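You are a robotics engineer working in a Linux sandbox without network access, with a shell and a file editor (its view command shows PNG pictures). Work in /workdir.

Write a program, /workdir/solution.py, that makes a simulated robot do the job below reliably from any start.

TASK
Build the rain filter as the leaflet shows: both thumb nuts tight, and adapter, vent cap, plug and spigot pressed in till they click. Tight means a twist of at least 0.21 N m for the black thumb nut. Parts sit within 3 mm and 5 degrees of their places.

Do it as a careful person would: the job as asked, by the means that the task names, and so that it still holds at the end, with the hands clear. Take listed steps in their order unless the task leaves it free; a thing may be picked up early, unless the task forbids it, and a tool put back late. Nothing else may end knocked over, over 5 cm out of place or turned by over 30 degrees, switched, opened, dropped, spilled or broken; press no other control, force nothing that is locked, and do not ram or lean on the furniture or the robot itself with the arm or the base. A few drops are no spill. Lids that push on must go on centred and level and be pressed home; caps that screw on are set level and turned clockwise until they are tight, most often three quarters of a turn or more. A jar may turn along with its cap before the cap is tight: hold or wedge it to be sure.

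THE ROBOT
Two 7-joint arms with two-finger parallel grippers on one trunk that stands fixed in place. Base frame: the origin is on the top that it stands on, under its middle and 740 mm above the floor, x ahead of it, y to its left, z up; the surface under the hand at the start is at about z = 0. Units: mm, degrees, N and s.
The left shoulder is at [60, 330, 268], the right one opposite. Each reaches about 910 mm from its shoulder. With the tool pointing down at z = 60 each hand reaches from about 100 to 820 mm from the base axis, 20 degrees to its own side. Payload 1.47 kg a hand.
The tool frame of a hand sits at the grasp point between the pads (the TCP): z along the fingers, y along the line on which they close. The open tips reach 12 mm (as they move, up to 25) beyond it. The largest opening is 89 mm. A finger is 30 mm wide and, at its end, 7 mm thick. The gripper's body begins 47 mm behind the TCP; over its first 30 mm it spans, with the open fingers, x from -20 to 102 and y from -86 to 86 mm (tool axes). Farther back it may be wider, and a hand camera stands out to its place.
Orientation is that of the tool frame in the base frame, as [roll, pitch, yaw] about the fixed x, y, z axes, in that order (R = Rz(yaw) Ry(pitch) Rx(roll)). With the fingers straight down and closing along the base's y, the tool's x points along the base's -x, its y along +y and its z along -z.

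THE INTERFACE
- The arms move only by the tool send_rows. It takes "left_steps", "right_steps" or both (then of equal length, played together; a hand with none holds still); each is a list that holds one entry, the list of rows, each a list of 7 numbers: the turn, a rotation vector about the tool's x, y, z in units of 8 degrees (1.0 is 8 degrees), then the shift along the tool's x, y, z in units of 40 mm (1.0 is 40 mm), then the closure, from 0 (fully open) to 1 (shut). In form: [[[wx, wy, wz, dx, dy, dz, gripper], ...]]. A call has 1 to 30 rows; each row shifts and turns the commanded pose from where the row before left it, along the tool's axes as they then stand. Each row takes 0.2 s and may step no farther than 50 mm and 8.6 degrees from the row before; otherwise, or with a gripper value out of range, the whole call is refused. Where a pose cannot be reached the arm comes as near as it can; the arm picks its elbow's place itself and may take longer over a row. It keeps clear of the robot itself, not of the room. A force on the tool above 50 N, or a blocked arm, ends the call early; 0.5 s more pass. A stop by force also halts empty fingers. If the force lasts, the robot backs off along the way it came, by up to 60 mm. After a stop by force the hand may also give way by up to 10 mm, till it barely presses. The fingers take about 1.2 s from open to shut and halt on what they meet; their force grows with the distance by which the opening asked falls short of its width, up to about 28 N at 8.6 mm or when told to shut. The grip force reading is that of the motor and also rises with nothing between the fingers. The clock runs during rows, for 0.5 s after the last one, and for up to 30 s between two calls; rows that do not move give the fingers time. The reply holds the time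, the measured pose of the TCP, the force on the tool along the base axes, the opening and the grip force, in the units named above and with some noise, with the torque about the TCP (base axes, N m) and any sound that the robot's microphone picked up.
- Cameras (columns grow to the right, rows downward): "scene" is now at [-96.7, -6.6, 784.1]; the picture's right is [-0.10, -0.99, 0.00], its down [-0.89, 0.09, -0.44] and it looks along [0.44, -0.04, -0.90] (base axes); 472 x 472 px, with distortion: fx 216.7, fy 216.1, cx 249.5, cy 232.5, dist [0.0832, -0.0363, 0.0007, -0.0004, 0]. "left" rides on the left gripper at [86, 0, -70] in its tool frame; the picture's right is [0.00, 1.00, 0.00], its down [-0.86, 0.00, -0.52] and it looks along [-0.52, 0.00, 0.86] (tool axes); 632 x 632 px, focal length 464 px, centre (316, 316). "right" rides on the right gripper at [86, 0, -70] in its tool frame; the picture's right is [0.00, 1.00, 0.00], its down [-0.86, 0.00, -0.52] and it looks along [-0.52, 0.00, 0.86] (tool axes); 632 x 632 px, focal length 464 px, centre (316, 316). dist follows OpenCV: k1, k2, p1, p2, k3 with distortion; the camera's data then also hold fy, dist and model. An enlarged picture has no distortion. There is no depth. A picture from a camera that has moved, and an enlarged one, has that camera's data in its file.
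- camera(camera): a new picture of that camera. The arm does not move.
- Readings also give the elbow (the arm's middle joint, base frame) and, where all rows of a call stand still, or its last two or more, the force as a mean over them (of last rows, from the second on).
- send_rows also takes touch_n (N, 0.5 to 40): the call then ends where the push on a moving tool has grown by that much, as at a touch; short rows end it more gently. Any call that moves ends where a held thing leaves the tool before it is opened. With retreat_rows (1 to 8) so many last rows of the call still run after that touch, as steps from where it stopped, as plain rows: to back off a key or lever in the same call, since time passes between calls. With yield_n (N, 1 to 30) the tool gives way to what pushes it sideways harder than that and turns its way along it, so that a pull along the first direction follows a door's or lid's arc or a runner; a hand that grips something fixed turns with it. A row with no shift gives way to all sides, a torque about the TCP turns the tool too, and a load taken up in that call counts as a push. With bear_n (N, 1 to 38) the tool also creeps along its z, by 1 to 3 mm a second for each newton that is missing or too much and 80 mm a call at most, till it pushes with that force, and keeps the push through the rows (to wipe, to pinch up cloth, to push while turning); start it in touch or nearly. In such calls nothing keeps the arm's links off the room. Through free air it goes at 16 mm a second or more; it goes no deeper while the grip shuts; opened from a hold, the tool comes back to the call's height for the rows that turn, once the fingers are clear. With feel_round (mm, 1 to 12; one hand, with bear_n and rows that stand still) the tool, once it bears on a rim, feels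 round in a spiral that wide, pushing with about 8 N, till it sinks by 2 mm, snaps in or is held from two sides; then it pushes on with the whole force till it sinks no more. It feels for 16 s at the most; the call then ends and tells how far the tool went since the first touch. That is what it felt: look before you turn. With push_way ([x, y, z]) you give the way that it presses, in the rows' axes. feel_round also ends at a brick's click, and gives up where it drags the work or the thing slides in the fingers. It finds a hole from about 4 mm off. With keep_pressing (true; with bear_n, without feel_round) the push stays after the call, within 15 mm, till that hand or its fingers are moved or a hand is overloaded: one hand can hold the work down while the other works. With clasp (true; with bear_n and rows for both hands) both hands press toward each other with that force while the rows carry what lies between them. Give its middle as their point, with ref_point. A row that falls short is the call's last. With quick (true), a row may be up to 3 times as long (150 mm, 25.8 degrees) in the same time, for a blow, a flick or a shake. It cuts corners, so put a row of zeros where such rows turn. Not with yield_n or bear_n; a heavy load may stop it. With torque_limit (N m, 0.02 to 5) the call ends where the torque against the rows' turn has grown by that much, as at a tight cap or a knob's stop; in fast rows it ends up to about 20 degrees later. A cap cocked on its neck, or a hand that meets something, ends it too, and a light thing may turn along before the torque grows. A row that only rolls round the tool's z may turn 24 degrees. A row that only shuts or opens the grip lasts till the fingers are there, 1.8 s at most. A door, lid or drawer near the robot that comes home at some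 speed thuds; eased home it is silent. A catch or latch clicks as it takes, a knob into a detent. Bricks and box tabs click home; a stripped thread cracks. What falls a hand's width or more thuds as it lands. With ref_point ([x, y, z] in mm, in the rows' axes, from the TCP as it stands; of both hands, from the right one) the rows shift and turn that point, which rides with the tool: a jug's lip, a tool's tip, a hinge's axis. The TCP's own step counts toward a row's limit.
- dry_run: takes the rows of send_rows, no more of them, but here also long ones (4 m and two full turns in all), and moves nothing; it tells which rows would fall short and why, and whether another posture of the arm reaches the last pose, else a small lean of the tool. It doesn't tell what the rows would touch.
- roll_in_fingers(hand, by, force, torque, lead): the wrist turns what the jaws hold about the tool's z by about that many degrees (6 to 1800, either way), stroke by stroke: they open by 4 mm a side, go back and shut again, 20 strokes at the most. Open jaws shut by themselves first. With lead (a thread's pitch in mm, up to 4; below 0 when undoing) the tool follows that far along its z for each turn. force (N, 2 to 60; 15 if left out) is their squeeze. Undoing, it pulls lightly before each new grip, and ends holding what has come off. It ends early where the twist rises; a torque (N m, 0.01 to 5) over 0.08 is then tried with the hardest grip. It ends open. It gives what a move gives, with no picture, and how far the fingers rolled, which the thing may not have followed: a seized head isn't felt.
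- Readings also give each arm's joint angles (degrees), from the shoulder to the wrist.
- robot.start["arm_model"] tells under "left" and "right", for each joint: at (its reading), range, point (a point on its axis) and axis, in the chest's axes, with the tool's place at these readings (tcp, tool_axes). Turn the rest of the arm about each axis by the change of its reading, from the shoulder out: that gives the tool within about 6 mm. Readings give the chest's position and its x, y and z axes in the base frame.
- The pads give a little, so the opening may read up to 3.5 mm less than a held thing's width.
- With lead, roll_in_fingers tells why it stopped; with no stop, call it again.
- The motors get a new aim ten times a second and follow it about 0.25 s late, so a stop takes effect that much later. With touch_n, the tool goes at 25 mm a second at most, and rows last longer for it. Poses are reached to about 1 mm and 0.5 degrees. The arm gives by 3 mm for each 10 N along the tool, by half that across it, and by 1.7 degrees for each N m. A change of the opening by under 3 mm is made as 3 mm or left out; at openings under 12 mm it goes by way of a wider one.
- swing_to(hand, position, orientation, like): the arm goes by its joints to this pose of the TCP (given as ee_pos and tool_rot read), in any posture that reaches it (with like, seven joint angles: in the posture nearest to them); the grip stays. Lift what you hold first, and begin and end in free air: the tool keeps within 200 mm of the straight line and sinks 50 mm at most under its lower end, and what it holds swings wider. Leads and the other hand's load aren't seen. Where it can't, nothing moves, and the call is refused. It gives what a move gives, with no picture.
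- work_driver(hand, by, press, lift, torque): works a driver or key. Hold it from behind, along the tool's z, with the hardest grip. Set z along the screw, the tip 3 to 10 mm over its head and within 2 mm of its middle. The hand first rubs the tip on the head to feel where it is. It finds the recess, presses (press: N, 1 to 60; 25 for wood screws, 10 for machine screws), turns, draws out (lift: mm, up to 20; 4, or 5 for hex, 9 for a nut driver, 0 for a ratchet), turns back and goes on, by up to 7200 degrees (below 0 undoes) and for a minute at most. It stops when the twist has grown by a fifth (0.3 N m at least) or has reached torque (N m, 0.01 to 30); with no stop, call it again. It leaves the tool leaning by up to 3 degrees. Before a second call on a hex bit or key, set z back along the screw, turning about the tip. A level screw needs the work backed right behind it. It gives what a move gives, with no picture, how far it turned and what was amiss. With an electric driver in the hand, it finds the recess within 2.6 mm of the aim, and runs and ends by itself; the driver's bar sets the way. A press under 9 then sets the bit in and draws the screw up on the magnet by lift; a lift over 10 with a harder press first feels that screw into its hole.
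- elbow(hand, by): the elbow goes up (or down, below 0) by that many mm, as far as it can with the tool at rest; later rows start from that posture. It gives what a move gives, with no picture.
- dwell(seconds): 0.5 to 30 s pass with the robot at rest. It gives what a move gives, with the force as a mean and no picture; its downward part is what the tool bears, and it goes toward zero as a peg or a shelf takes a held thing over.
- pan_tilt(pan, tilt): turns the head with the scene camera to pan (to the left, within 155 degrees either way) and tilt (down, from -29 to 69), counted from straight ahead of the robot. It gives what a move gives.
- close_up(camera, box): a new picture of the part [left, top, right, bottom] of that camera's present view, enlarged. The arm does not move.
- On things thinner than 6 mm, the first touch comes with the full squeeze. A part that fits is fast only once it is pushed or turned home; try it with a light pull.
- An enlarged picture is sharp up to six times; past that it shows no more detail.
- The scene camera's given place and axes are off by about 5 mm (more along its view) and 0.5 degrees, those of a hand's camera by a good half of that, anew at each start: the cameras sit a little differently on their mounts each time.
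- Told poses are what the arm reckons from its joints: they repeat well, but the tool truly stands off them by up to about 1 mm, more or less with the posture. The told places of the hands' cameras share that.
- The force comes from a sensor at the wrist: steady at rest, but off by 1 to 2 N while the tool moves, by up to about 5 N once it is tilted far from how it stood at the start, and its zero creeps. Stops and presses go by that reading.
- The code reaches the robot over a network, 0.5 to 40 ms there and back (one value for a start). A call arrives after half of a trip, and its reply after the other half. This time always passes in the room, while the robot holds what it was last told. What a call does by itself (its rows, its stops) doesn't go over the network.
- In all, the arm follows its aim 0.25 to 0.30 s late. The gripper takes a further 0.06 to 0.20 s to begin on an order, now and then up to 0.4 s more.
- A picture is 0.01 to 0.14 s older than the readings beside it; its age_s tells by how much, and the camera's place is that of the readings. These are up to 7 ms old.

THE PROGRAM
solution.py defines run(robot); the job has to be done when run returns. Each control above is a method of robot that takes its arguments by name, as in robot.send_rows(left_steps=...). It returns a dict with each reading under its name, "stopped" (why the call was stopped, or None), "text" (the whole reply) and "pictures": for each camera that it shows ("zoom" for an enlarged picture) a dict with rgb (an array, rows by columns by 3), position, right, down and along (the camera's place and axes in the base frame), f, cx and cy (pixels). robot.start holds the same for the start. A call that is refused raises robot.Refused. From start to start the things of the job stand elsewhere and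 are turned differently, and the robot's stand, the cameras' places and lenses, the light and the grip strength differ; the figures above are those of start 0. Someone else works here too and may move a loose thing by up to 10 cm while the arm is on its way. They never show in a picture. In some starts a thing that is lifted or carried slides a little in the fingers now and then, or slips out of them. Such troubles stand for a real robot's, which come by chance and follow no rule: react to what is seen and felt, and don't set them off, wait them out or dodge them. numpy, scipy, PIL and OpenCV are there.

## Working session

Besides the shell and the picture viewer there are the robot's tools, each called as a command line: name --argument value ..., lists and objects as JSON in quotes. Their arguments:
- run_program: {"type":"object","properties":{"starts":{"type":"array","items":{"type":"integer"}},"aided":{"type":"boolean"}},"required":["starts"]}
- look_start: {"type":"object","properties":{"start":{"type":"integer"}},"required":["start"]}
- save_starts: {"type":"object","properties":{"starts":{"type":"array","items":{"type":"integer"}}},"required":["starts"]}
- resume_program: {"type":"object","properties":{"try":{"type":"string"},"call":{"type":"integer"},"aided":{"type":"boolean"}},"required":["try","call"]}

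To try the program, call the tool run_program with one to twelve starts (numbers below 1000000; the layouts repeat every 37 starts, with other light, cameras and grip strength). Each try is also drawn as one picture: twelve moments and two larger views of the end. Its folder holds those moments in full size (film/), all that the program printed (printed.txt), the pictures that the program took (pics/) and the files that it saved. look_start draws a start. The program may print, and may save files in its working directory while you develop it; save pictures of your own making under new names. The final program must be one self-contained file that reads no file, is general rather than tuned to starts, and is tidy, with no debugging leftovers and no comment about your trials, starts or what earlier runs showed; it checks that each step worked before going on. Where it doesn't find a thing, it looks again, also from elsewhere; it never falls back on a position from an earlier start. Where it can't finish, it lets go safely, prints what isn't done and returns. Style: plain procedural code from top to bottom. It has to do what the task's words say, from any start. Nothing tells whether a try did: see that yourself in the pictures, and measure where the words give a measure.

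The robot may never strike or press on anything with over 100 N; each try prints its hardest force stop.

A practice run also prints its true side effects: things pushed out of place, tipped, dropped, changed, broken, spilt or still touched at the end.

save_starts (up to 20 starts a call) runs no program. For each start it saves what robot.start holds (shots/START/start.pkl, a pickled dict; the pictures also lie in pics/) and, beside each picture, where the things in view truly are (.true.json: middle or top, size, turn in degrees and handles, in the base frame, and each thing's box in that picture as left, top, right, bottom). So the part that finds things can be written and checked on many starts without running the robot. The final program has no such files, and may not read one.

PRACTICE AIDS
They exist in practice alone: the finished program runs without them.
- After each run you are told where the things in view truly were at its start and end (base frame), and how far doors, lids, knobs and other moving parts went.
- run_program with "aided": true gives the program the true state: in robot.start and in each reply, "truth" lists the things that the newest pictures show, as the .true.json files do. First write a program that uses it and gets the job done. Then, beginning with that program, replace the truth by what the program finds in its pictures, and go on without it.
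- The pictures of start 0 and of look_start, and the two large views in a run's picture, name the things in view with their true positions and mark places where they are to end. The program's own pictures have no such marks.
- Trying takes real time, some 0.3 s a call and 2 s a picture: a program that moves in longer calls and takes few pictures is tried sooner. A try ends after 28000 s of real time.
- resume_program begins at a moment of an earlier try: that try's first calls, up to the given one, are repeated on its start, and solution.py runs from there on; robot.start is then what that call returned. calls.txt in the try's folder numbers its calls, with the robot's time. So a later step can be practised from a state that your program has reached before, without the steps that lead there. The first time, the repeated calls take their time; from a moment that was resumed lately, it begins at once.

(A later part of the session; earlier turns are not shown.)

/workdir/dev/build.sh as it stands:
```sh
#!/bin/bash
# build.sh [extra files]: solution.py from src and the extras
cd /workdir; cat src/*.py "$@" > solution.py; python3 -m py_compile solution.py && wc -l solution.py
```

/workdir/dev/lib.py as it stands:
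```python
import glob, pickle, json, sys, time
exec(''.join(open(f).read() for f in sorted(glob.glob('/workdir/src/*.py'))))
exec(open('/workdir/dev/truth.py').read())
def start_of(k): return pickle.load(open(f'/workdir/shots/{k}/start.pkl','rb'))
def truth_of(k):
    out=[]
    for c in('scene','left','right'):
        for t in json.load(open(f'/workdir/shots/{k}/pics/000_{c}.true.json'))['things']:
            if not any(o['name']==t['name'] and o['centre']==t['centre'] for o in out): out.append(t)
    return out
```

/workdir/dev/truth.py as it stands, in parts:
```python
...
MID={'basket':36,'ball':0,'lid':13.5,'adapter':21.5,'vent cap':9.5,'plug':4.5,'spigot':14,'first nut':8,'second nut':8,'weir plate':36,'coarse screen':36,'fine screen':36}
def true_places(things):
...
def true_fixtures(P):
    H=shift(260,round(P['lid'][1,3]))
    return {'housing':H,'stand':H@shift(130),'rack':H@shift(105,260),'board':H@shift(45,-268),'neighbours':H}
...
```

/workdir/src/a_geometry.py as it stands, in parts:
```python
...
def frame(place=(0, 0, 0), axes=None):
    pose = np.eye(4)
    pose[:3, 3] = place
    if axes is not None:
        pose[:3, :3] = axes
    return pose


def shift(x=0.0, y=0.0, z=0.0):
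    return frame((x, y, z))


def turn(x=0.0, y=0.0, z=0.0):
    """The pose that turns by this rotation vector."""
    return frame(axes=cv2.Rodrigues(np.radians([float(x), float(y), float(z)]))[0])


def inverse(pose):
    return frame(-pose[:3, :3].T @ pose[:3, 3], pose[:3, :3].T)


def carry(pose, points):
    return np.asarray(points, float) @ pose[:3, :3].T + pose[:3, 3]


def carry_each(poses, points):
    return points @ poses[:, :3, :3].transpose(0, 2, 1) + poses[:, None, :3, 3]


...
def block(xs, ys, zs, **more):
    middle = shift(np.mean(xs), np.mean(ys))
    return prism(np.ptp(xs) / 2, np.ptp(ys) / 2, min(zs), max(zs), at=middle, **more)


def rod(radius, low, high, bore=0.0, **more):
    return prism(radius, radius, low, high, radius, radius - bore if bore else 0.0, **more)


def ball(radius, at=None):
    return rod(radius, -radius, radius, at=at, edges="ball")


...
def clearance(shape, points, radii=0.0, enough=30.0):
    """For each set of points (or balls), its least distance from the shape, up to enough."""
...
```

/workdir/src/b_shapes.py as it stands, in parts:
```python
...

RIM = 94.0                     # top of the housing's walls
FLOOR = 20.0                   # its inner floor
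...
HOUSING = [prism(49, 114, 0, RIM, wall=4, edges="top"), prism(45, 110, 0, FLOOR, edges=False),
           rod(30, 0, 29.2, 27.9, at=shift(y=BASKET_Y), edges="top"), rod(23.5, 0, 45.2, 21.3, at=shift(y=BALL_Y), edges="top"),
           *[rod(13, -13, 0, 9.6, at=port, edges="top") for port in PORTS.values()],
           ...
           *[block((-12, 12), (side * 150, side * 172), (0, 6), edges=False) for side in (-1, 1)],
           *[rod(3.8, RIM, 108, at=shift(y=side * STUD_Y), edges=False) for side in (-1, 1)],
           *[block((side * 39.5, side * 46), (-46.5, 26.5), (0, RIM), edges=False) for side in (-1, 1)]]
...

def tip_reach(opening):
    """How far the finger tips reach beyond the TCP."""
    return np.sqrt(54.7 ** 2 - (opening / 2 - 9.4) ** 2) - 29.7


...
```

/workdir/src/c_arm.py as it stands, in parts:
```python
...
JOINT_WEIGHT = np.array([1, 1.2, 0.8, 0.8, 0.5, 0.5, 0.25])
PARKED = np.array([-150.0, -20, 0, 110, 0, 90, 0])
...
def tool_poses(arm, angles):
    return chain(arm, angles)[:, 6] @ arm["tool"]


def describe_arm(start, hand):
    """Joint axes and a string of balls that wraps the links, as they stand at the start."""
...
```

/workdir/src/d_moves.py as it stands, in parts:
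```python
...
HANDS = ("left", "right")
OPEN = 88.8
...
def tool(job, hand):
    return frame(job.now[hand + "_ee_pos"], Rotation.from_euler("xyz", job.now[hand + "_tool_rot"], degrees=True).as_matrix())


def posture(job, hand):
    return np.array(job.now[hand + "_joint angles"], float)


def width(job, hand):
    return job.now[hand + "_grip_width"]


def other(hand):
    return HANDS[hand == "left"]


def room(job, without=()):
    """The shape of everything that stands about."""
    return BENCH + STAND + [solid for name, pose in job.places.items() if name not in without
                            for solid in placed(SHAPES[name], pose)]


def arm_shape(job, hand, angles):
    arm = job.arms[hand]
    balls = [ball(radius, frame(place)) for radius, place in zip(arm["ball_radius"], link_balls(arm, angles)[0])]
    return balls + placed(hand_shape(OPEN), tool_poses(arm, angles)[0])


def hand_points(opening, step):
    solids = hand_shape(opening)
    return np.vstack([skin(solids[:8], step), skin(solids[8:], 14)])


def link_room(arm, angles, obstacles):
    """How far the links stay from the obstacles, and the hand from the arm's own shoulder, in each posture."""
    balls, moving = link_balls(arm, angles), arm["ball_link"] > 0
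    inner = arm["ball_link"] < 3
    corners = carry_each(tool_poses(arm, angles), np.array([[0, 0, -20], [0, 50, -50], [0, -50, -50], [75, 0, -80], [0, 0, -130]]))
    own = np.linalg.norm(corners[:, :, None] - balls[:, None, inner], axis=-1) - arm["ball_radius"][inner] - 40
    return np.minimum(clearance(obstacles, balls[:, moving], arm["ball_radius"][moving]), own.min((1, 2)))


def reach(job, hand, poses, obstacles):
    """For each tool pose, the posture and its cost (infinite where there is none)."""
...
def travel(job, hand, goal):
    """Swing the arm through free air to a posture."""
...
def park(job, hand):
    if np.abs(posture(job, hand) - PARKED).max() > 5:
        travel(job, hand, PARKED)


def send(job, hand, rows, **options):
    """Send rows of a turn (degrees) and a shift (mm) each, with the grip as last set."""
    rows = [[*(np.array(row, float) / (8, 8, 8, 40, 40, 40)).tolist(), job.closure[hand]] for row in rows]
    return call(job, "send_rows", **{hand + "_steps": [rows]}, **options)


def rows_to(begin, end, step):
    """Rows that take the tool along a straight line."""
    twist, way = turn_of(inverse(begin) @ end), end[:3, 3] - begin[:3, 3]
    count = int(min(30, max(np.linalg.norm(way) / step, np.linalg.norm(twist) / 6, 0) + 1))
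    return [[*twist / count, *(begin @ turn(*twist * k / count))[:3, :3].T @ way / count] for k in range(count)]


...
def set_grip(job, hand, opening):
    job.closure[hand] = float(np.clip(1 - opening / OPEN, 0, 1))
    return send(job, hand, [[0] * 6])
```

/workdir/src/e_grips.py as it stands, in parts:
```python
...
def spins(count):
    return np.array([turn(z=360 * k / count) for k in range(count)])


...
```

View /workdir/v/a.png

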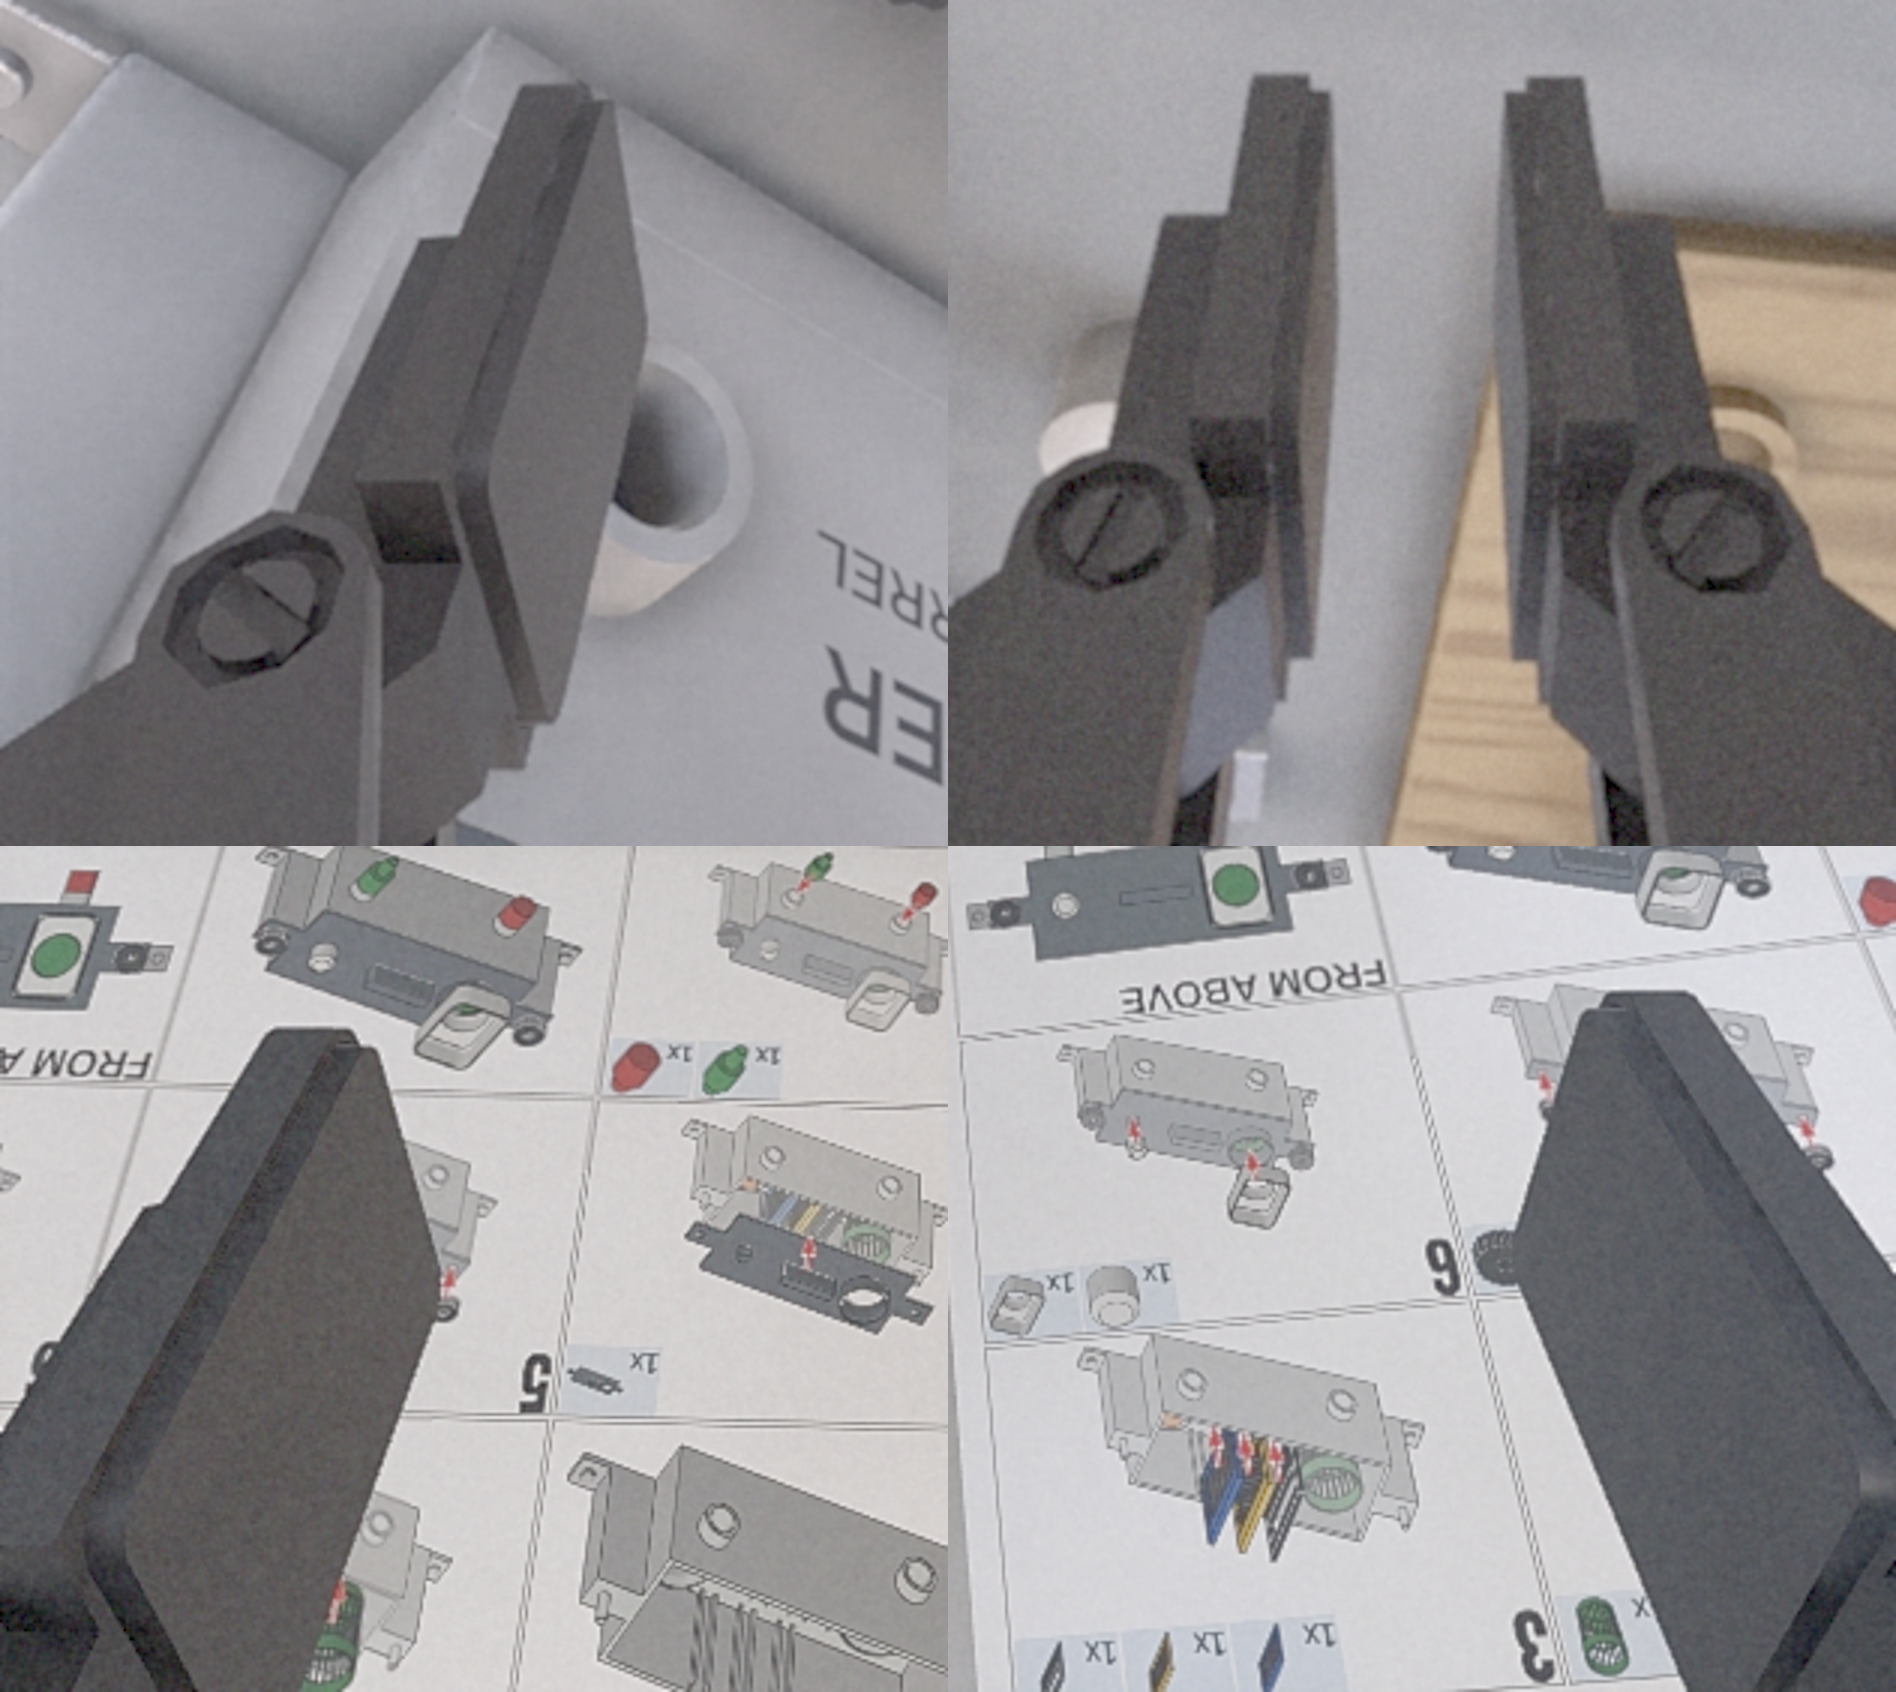

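```bash
cd /workdir && ls runs/010_start5 runs/010_start5/pics | head -24; cat runs/010_start5/pics/016_right.json; echo; head -c 1500 runs/010_start5/calls.txt; echo; grep -n "shut\|truth" runs/010_start5/printed.txt | cut -c1-330 | head -12
```

```text
runs/010_start5:
calls.txt
film
film.png
pics
printed.txt
solution.py

runs/010_start5/pics:
000_left.json
000_left.png
000_right.json
000_right.png
000_scene.json
000_scene.png
002_scene.json
002_scene.png
004_scene.json
004_scene.png
006_scene.json
006_scene.png
016_right.json
016_right.png
027_right.json
{"position": [116.8, 236.2, 205.9], "right": [0.9882, -0.1529, -0.0036], "down": [-0.1286, -0.8433, 0.5218], "along": [-0.0828, -0.5152, -0.8531], "f": 463.8, "cx": 316.0, "cy": 316.0, "age_s": 0.055}
1 2.8 s pan_tilt
2 2.8 s camera
3 7.4 s pan_tilt
4 7.4 s camera
5 10.1 s pan_tilt
6 10.1 s camera
7 12.8 s swing_to
8 14.6 s swing_to
9 17.2 s swing_to
10 19.0 s swing_to
11 20.1 s send_rows
12 22.3 s swing_to
13 24.4 s swing_to
14 24.5 s camera
15 25.4 s send_rows
16 26.4 s send_rows
17 27.3 s send_rows
18 28.2 s send_rows
19 29.2 s send_rows
20 30.7 s send_rows
21 32.1 s send_rows
22 33.0 s send_rows
23 33.1 s camera
24 34.3 s swing_to
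25 35.4 s swing_to
26 36.4 s send_rows
27 37.3 s send_rows
28 38.3 s send_rows
29 39.2 s send_rows
30 39.2 s camera
31 43.3 s send_rows
32 44.8 s send_rows
33 46.0 s send_rows
34 46.0 s camera
35 48.9 s swing_to
36 50.8 s swing_to
37 53.4 s swing_to
38 55.0 s swing_to
39 56.4 s send_rows
40 58.8 s swing_to
41 60.6 s swing_to
42 62.6 s swing_to
43 64.5 s swing_to
44 65.6 s swing_to
45 65.7 s camera
46 66.6 s send_rows
47 67.6 s send_rows
48 68.5 s send_rows
49 69.5 s send_rows
50 70.4 s send_rows
51 72.0 s send_rows
52 73.8 s send_rows
53 74.8 s send_rows
54 74.8 s camera
55 76.0 s swing_to
56 77.1 s swing_to
57 78.0 s send_rows
58 78.0 s camera
59 81.6 s send_rows
60 82.7 s send_rows
61 83.9 s send_rows
62 83.9 s camera
63 84.8 s swing_to
64 86.0 s send_rows
65 88.1 s swing_to
66 89.3 s swing_to
67 89.3 s camera
68 91.1 s send_rows
69 92.6 s send_rows
70 94.0 s send_rows
71 95.3 s send_rows
72 95.3 s camera
73 97.4 s swing_to
74 99.3 s swing_to
75 100.2 s send_rows
76 101.2 s send_rows
77 102.2 s send_rows
78 104.0 s send_rows
79 104.0 s came
5:   shut t=32.1 p=[102.7, 151.0, 76.6] rot=[-180.0, 0.4, 81.2] F=[0.2, -0.3, 0.6] M=[0.04, 0.03, 0.0] w=55.9 g=23.0 q=[86, 16, -1, 124, 1, 40, 3] stop=None right joints allow a turn about the tool's z of: [180.0, -220.0]
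11:   truth [([261.0, 12.0, 56.0], 30.0, 0)] goal [260.  12.  20.]
16:   shut t=73.8 p=[176.7, -226.8, 38.5] rot=[180.0, 0.0, -90.0] F=[0.2, 0.1, -0.1] M=[-0.02, 0.02, 0.0] w=36.1 g=27.5 q=[76, 33, 2, 104, -2, 43, -11] stop=None left joints allow a turn about the tool's z of: [10.0, -210.0]
22:   truth [([260.0, -143.0, 38.0], 172.0, 1)] goal [ 260.  -142.    50.5]
27:   shut t=94.0 p=[364.9, 200.6, 87.3] rot=[-179.8, 0.1, 0.0] F=[0.3, -0.3, 0.0] M=[0.04, 0.05, 0.0] w=6.0 g=27.2 q=[22, -12, 1, 156, 0, 36, 23] stop=None left joints allow a turn about the tool's z of: [240.0, -160.0]
33:   truth [([260.0, -40.0, 56.0], -90.0, 0)] goal [260. -40.  20.]
38:   shut t=121.2 p=[364.7, 157.7, 86.2] rot=[180.0, 0.0, 0.2] F=[0.4, 0.0, -0.3] M=[-0.01, 0.06, 0.0] w=6.0 g=27.1 q=[30, -8, 0, 152, 0, 36, 30] stop=None left joints allow a turn about the tool's z of: [210.0, -150.0]
44:   truth [([260.0, -70.0, 56.0], -90.0, 0)] goal [260. -70.  20.]
49:   shut t=148.3 p=[365.0, 242.4, 87.5] rot=[179.8, 0.0, -0.4] F=[0.8, 0.0, -0.4] M=[0.01, 0.11, -0.01] w=6.0 g=26.9 q=[15, -15, 1, 158, 0, 36, 15] stop=None left joints allow a turn about the tool's z of: [240.0, -200.0]
55:   truth [([260.0, -100.0, 56.0], -90.0, 0)] goal [ 260. -100.   20.]
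60:   shut t=176.4 p=[389.4, -59.6, 82.0] rot=[179.8, -0.2, -89.9] F=[0.7, -0.4, -0.4] M=[-0.04, 0.12, -0.03] w=12.0 g=21.0 q=[49, 19, 1, 118, 0, 43, -40] stop=None left joints allow a turn about the tool's z of: [170.0, -250.0]
66:   truth [([260.0, -60.0, 109.0], -90.0, 0)] goal [260. -60.  94.]
```

```bash
cd /workdir && cat > dev/probe.py <<'E'

def run(robot):
    st=robot.start
    job=SimpleNamespace(robot=robot,now=st,arms={h:describe_arm(st,h) for h in HANDS},places={},held={},working='right',closure={'left':0.,'right':0.})
    h='left'; park(job,'right')
    B=np.array([60,-330.]); first=True
    for bearing in(50,100):
      d=np.array([np.cos(np.radians(bearing)),np.sin(np.radians(bearing))])
      for rel in(180,135,90,0):
        R=turn(z=bearing+rel)@turn(x=180)
        T0=shift(*(B+d*230),260)@R
        a,c=reach(job,h,T0[None],room(job))
        if not np.isfinite(c[0]): print(bearing,rel,'none'); continue
        try: travel(job,h,a[0])
        except Trouble as t: print(t); continue
        out=[]
        for z in(15,45,90,160):
            T1=T0.copy(); T1[2,3]=z; T2=T1.copy(); T2[:2,3]=B+d*62
            rows=rows_to(tool(job,h),T1,500)[:1]+rows_to(T1,T2,6.01)
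            r=job.robot.dry_run(left_steps=[[[*(np.array(x)/(8,8,8,40,40,40)).tolist(),0.5] for x in rows]])
            if first: print(r['text'][:900]); first=False
            print(bearing,rel,z,len(rows),r['text'][:170].replace('\n',' '))
E
dev/build.sh dev/probe.py
```

```text
680 solution.py
```

run_program --starts '[16]'

```text
start 16: the program ran to its end; ended at 38 s after 44 calls; force stops 0; side effects: none; picture: runs/013_start16/film.png
truly, at the start (base frame, mm): weir plate middle [365.0, 700.0, 44.0], turned -90.0 degrees; coarse screen middle [365.0, 658.0, 44.0], turned -90.0 degrees; fine screen middle [365.0, 742.0, 44.0], turned -90.0 degrees; leaf basket middle [57.0, 610.0, 36.0], turned -15.0 degrees; float ball middle [476.0, 376.0, 18.0], turned -4.0 degrees; filter lid middle [390.0, 440.0, 64.0], turned -90.0 degrees; black thumb nut middle [76.0, 101.0, 8.0], turned 128.0 degrees; black thumb nut middle [466.0, 171.0, 8.0], turned 86.0 degrees; downspout adapter middle [247.0, 683.0, 22.0], turned -152.0 degrees; vent cap middle [311.0, 49.0, 10.0], turned -140.0 degrees; drain plug middle [306.0, 167.0, 21.0], turned -95.0 degrees; hose spigot middle [239.0, 168.0, 21.0], turned -95.0 degrees; brass thumb nut middle [250.0, -185.0, 113.0], turned -90.0 degrees; cracked roller middle [245.0, -50.0, 20.0], turned -90.0 degrees; steel roller middle [250.0, -185.0, 78.0], turned 90.0 degrees; nylon roller middle [250.0, -185.0, 44.0], turned 90.0 degrees
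truly, at the end (base frame, mm): weir plate middle [365.0, 700.0, 44.0], turned -90.0 degrees; coarse screen middle [365.0, 658.0, 44.0], turned -90.0 degrees; fine screen middle [365.0, 742.0, 44.0], turned -90.0 degrees; leaf basket middle [57.0, 610.0, 36.0], turned -15.0 degrees; float ball middle [476.0, 376.0, 18.0], turned -4.0 degrees; filter lid middle [390.0, 440.0, 64.0], turned -90.0 degrees; black thumb nut middle [76.0, 101.0, 8.0], turned 128.0 degrees; downspout adapter middle [247.0, 683.0, 22.0], turned -152.0 degrees; vent cap middle [311.0, 49.0, 10.0], turned -140.0 degrees; drain plug middle [306.0, 167.0, 21.0], turned -95.0 degrees; hose spigot middle [239.0, 168.0, 21.0], turned -95.0 degrees; tie bar middle [250.0, -270.0, 99.0], turned -90.0 degrees; cracked roller middle [245.0, -50.0, 20.0], turned -90.0 degrees; steel roller middle [250.0, -270.0, 78.0], turned 90.0 degrees; nylon roller middle [250.0, -270.0, 44.0], turned 90.0 degrees; brass thumb nut middle [250.0, -355.0, 113.0], turned -90.0 degrees
18: the arm would meet the other arm; short by 4.0 mm and 0.0 degrees; no clear postur
50 0 160 29 left hand would fall short: row 16, 17, 18, 19, 20, 21, 22, 23, 24, 25, 26, 27, 28, 29 (row 16: the arm would meet the other arm; short by 8.0 mm and 0.0 degrees; no clea
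100 180 15 29 left hand would fall short: row 11, 12, 13, 14, 15, 16, 17, 18, 19, 20, 21, 22, 23, 24, 25, 26, 27, 28, 29 (row 11: the arm would meet the robot's body; short by 7.0 mm a
100 180 45 29 left hand would fall short: row 11, 12, 13, 14, 15, 16, 17, 18, 19, 20, 21, 22, 23, 24, 25, 26, 27, 28, 29 (row 11: the arm would meet the robot's body; short by 7.0 mm a
100 180 90 29 left hand would fall short: row 12, 13, 14, 15, 16, 17, 18, 19, 20, 21, 22, 23, 24, 25, 26, 27, 28, 29 (row 12: the arm would meet the robot's body; short by 8.0 mm and 0
100 180 160 29 left hand would fall short: row 10, 11, 12, 13, 14, 15, 16, 17, 18, 19, 20, 21, 22, 23, 24, 25, 26, 27, 28, 29 (row 10: the arm would meet the other arm; short by 6.0 mm 
100 135 15 29 left hand would fall short: row 17, 18, 19, 20, 21, 22, 23, 24, 25, 26, 27, 28, 29 (row 17: the arm would meet the robot's body; short by 8.0 mm and 0.0 degrees; no clear
100 135 45 29 left hand would fall short: row 21, 22, 23, 24, 25, 26, 27, 28, 29 (row 21: the arm would meet the other arm; short by 9.0 mm and 0.0 degrees; no clear posture reaches th
100 135 90 29 left hand would fall short: row 21, 22, 23, 24, 25, 26, 27, 28, 29 (row 21: the arm would meet the other arm; short by 9.0 mm and 0.0 degrees; no clear posture reaches th
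100 135 160 29 left hand would fall short: row 20, 21, 22, 23, 24, 25, 26, 27, 28, 29 (row 20: the arm would meet the other arm; short by 9.0 mm and 0.0 degrees; no clear posture reache
100 90 15 29 left hand would fall short: row 1, 2, 3, 4, 5, 6, 7, 8, 9, 10, 11, 12, 14, 15, 16, 17, 18, 19, 20, 21, 22, 23, 24, 25, 26, 27, 28, 29 (row 1: the arm would meet the robot
100 90 45 29 left hand would fall short: row 1, 2, 15, 16, 17, 18, 19, 20, 21, 22, 23, 24, 25, 26, 27, 28, 29 (row 1: the arm would meet the robot's body; short by 31.0 mm and 0.0 deg
100 90 90 29 left hand would fall short: row 15, 16, 17, 18, 19, 20, 21, 22, 23, 24, 25, 26, 27, 28, 29 (row 15: the arm would meet the robot's body; short by 8.0 mm and 0.0 degrees; 
100 90 160 29 left hand would fall short: row 16, 17, 18, 19, 20, 21, 22, 23, 24, 25, 26, 27, 28, 29 (row 16: the arm would meet the other arm; short by 8.0 mm and 0.0 degrees; no clea
100 0 none
```

```bash
cd /workdir && python3 - <<'E'
import re
for l in open('runs/013_start16/printed.txt'):
    m=re.match(r'(\d+) (\d+) (\d+) 29 .*?\(row (\d+): (.*?); short by ([\d.]+)',l)
    if m: print(m[1],m[2],m[3],'row',m[4],'r=',230-6*(int(m[4])-1)+float(m[6]),m[5][-14:])
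    else: print(l[:250].strip())
E
```

```text
left hand would fall short: row 10, 11, 12, 13, 14, 15, 16, 17, 18, 19, 20, 21, 22, 23, 24, 25, 26, 27, 28, 29 (row 10: the arm would meet the robot's body; short by 5.0 mm and 0.0 degrees; no clear posture reaches the last pose from here)
50 180 15 row 10 r= 181.0 e robot's body
50 180 45 row 11 r= 175.0 e robot's body
50 180 90 row 11 r= 176.0  the other arm
50 180 160 row 10 r= 180.0  the other arm
50 135 15 row 19 r= 130.0 e robot's body
50 135 45 row 19 r= 128.0 e robot's body
50 135 90 row 19 r= 131.0  the other arm
50 135 160 row 16 r= 147.0  the other arm
50 90 15 row 13 r= 166.0 e robot's body
50 90 45 row 15 r= 154.0 e robot's body
50 90 90 row 15 r= 154.0 e robot's body
50 90 160 row 16 r= 148.0  the other arm
50 0 15 row 20 r= 123.0 e robot's body
50 0 45 row 20 r= 123.0 e robot's body
50 0 90 row 18 r= 132.0  the other arm
50 0 160 row 16 r= 148.0  the other arm
100 180 15 row 11 r= 177.0 e robot's body
100 180 45 row 11 r= 177.0 e robot's body
100 180 90 row 12 r= 172.0 e robot's body
100 180 160 row 10 r= 182.0  the other arm
100 135 15 row 17 r= 142.0 e robot's body
100 135 45 row 21 r= 119.0  the other arm
100 135 90 row 21 r= 119.0  the other arm
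100 135 160 row 20 r= 125.0  the other arm
100 90 15 29 left hand would fall short: row 1, 2, 3, 4, 5, 6, 7, 8, 9, 10, 11, 12, 14, 15, 16, 17, 18, 19, 20, 21, 22, 23, 24, 25, 26, 27, 28, 29 (row 1: the arm would meet the robot
100 90 45 row 1 r= 261.0 e robot's body
100 90 90 row 15 r= 154.0 e robot's body
100 90 160 row 16 r= 148.0  the other arm
100 0 none
```

```bash
cd /workdir && cat > dev/t3.py <<'E'
exec(open('/workdir/dev/lib.py').read())
rows=[]
for k in range(37):
    P=true_places(truth_of(k))
    for n,p in P.items():
        if n=='leaflet':continue
        c=carry(p,(0,0,MID[n]))
        for b,lab in(((60,330),'L'),((60,-330),'R'),((0,0),'mast')):
            d=np.hypot(*(c[:2]-b))
            if d<(165 if lab!='mast' else 130): rows.append((round(d),lab,k,n,c.round().astype(int).tolist()))
for r in sorted(rows): print(*r)
E
python3 dev/t3.py
```

```text
97 mast 14 basket [97, -7, 36]
112 mast 29 first nut [112, 6, 8]
120 L 32 adapter [179, 342, 22]
121 mast 3 adapter [13, 120, 22]
123 R 26 first nut [135, -233, 8]
126 L 0 adapter [127, 223, 22]
126 R 4 ball [186, -332, 18]
126 mast 16 first nut [76, 101, 8]
130 L 17 adapter [162, 250, 22]
135 R 13 vent cap [185, -279, 10]
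139 L 29 basket [18, 198, 36]
141 L 8 basket [133, 209, 36]
141 R 28 second nut [163, -234, 8]
145 R 30 ball [141, -210, 18]
146 L 19 adapter [184, 407, 22]
146 R 6 second nut [151, -216, 8]
148 L 13 adapter [102, 188, 22]
148 R 32 vent cap [92, -186, 10]
153 R 10 ball [171, -225, 18]
156 R 5 ball [177, -227, 18]
158 L 15 adapter [217, 350, 22]
159 R 0 vent cap [45, -172, 10]
163 L 23 adapter [210, 267, 22]
```

```bash
cd /workdir && python3 - <<'E'
import re
def sub(f,a,b):
    s=open(f).read(); assert a in s,(f,a); open(f,'w').write(s.replace(a,b))
sub('src/b_shapes.py','RIM = 94.0 ','RIM = 95.0 ')
sub('src/b_shapes.py','0, 29.2, 27.9','0, 30, 27.9'); sub('src/b_shapes.py','0, 45.2, 21.3','0, 46, 21.3'); sub('src/b_shapes.py','rod(3.8, RIM, 108,','rod(3.8, RIM, 114,')
sub('src/b_shapes.py','BENCH = ','SHAPES["anything"] = [block((130, 740), (-1400, 1400), (0, 130)), block((220, 740), (-1400, 1400), (0, 275))]\nBENCH = ')
sub('src/b_shapes.py','''

def tip_reach''','''ARM_BASES = [rod(radius, low, high, at=shift(60, y)) for y in (-330, 330) for radius, low, high in ((72, 0, 200), (88, 200, 330))]
HAND_HULL = np.array([[0, 0, 0], [105, 0, -80], [-57, 0, -100], [0, 0, -130], *[[x, y, -55] for x in (-15, 15) for y in (-86, 86)]])


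def tip_reach''')
sub('src/d_moves.py','''    corners = carry_each(tool_poses(arm, angles), np.array([[0, 0, -20], [0, 50, -50], [0, -50, -50], [75, 0, -80], [0, 0, -130]]))
    own = np.linalg.norm(corners[:, :, None] - balls[:, None, inner], axis=-1) - arm["ball_radius"][inner] - 40
    return np.minimum(clearance(obstacles, balls[:, moving], arm["ball_radius"][moving]), own.min((1, 2)))''',
'''    hull = carry_each(tool_poses(arm, angles), HAND_HULL)
    own = np.linalg.norm(hull[:, :, None] - balls[:, None, inner], axis=-1) - arm["ball_radius"][inner] - 25
    return np.min([clearance(obstacles, balls[:, moving], arm["ball_radius"][moving]), own.min((1, 2)), clearance(ARM_BASES, hull)], 0)''')
sub('src/d_moves.py',"and the hand from the arm's own shoulder, in each","and the hand from the robot itself, in each")
sub('src/d_moves.py',"balls = [ball(radius, frame(place))","balls = [ball(radius + 12, frame(place))")
sub('src/d_moves.py','''def send(job''','''def work_with(job, hand):
    park(job, other(hand))
    job.working = hand


def send(job''')
E
cat > src/f_looking.py <<'E'


# ---------------------------------------------------------------- taking pictures

def camera_pose(shot):
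    return frame(shot["position"], np.transpose([shot["right"], shot["down"], shot["along"]]))


def look(job):
    """A picture by the working hand's camera."""
    hand = job.working
    shot = job.robot.camera(camera=hand)["pictures"][hand]
    return picture_from(shot, tool(job, hand), job.mounts[hand], width(job, hand))


def view(job, target, far, hands=HANDS, tilt=0.0, bearing=0.0):
    """Bring a camera to look at a point, from above or tilted toward a bearing if it can, and take a picture."""
    wanted = (turn(z=bearing) @ turn(y=tilt))[:3, 2]
    ways = [turn()] + [spin @ turn(y=lean) for lean in (15, 30, 45) for spin in spins(8)]
    aims = np.array([frame(target) @ way @ spin @ turn(x=180) @ shift(z=-far) for way in ways for spin in spins(8)])
    options = []
    for hand in hands:
        poses = aims @ inverse(job.mounts[hand] @ turn(x=10))
        obstacles = room(job) + arm_shape(job, other(hand), PARKED)
        angles, costs = reach(job, hand, poses, obstacles)
        costs += (np.degrees(np.arccos(np.clip(-aims[:, :3, 2] @ wanted, -1, 1))) / 12) ** 2 + (hand != job.working) * 2
        costs += np.abs((angles - posture(job, hand)) * JOINT_WEIGHT).max(1) / 40
        costs[clearance(obstacles, carry_each(poses, hand_points(OPEN, 10))) < 20] = np.inf
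        options += [(costs[k], hand, angles[k]) for k in np.argsort(costs)[:3] if np.isfinite(costs[k])]
    for cost, hand, angles in sorted(options, key=lambda option: option[0]):
        try:
            work_with(job, hand)
            travel(job, hand, angles)
        except Trouble as trouble:
            print("trying another view:", trouble)
            continue
        set_grip(job, hand, OPEN)
        return look(job)
    return None
E
cat > dev/logger.py <<'E'

import pickle as _pickle
class Logged:
    def __init__(s,robot):
        s._r=robot; s.start=robot.start; s.Refused=robot.Refused; s.n=0; s.f=open('log.pkl','wb'); s.truth=robot.start.get('truth',[])
        s.put('start',{},robot.start)
    def put(s,name,a,r):
        _pickle.dump((s.n,name,a,{k:v for k,v in r.items() if k!='pictures'}),s.f); s.f.flush()
    def __getattr__(s,name):
        def f(**a):
            s.n+=1
            try: r=getattr(s._r,name)(**a)
            except s._r.Refused as e: s.put(name,a,{'refused':str(e)}); raise
            s.put(name,a,r); s.truth=r.get('truth',s.truth); return r
        return f
E
cat > dev/surv.py <<'E'

def picture_from(*a): return a
def run(robot):
    robot=Logged(robot); st=robot.start
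    job=SimpleNamespace(robot=robot,now=st,arms={h:describe_arm(st,h) for h in HANDS},places={'anything':np.eye(4)},held={},working='right',closure={'left':0.,'right':0.})
    job.mounts={h:inverse(tool(job,h))@camera_pose(st['pictures'][h]) for h in HANDS}
    T={}
    def note():
        for t in robot.truth: T[t['name'],tuple(t['centre'])]=t
    note()
    for h,ys in(('right',(-450,-150)),('left',(450,150))):
        for y in ys:
            print(h,y,view(job,(330,y,0),560,[h]) is not None); note()
        for o in(50,15): set_grip(job,h,o); look(job)
    P=true_places(T.values()); P.update(true_fixtures(P)); job.places=P
    for y,xs in((210,(230,40,-160)),(-50,(-160,40,230)),(-320,(230,40,-160))):
        for x in xs: print(x,y,view(job,carry(P['housing'],(x,y,0)),400) is not None,job.working,round(job.now['time_s']))
E
dev/build.sh dev/truth.py dev/logger.py dev/surv.py
```

```text
765 solution.py
```

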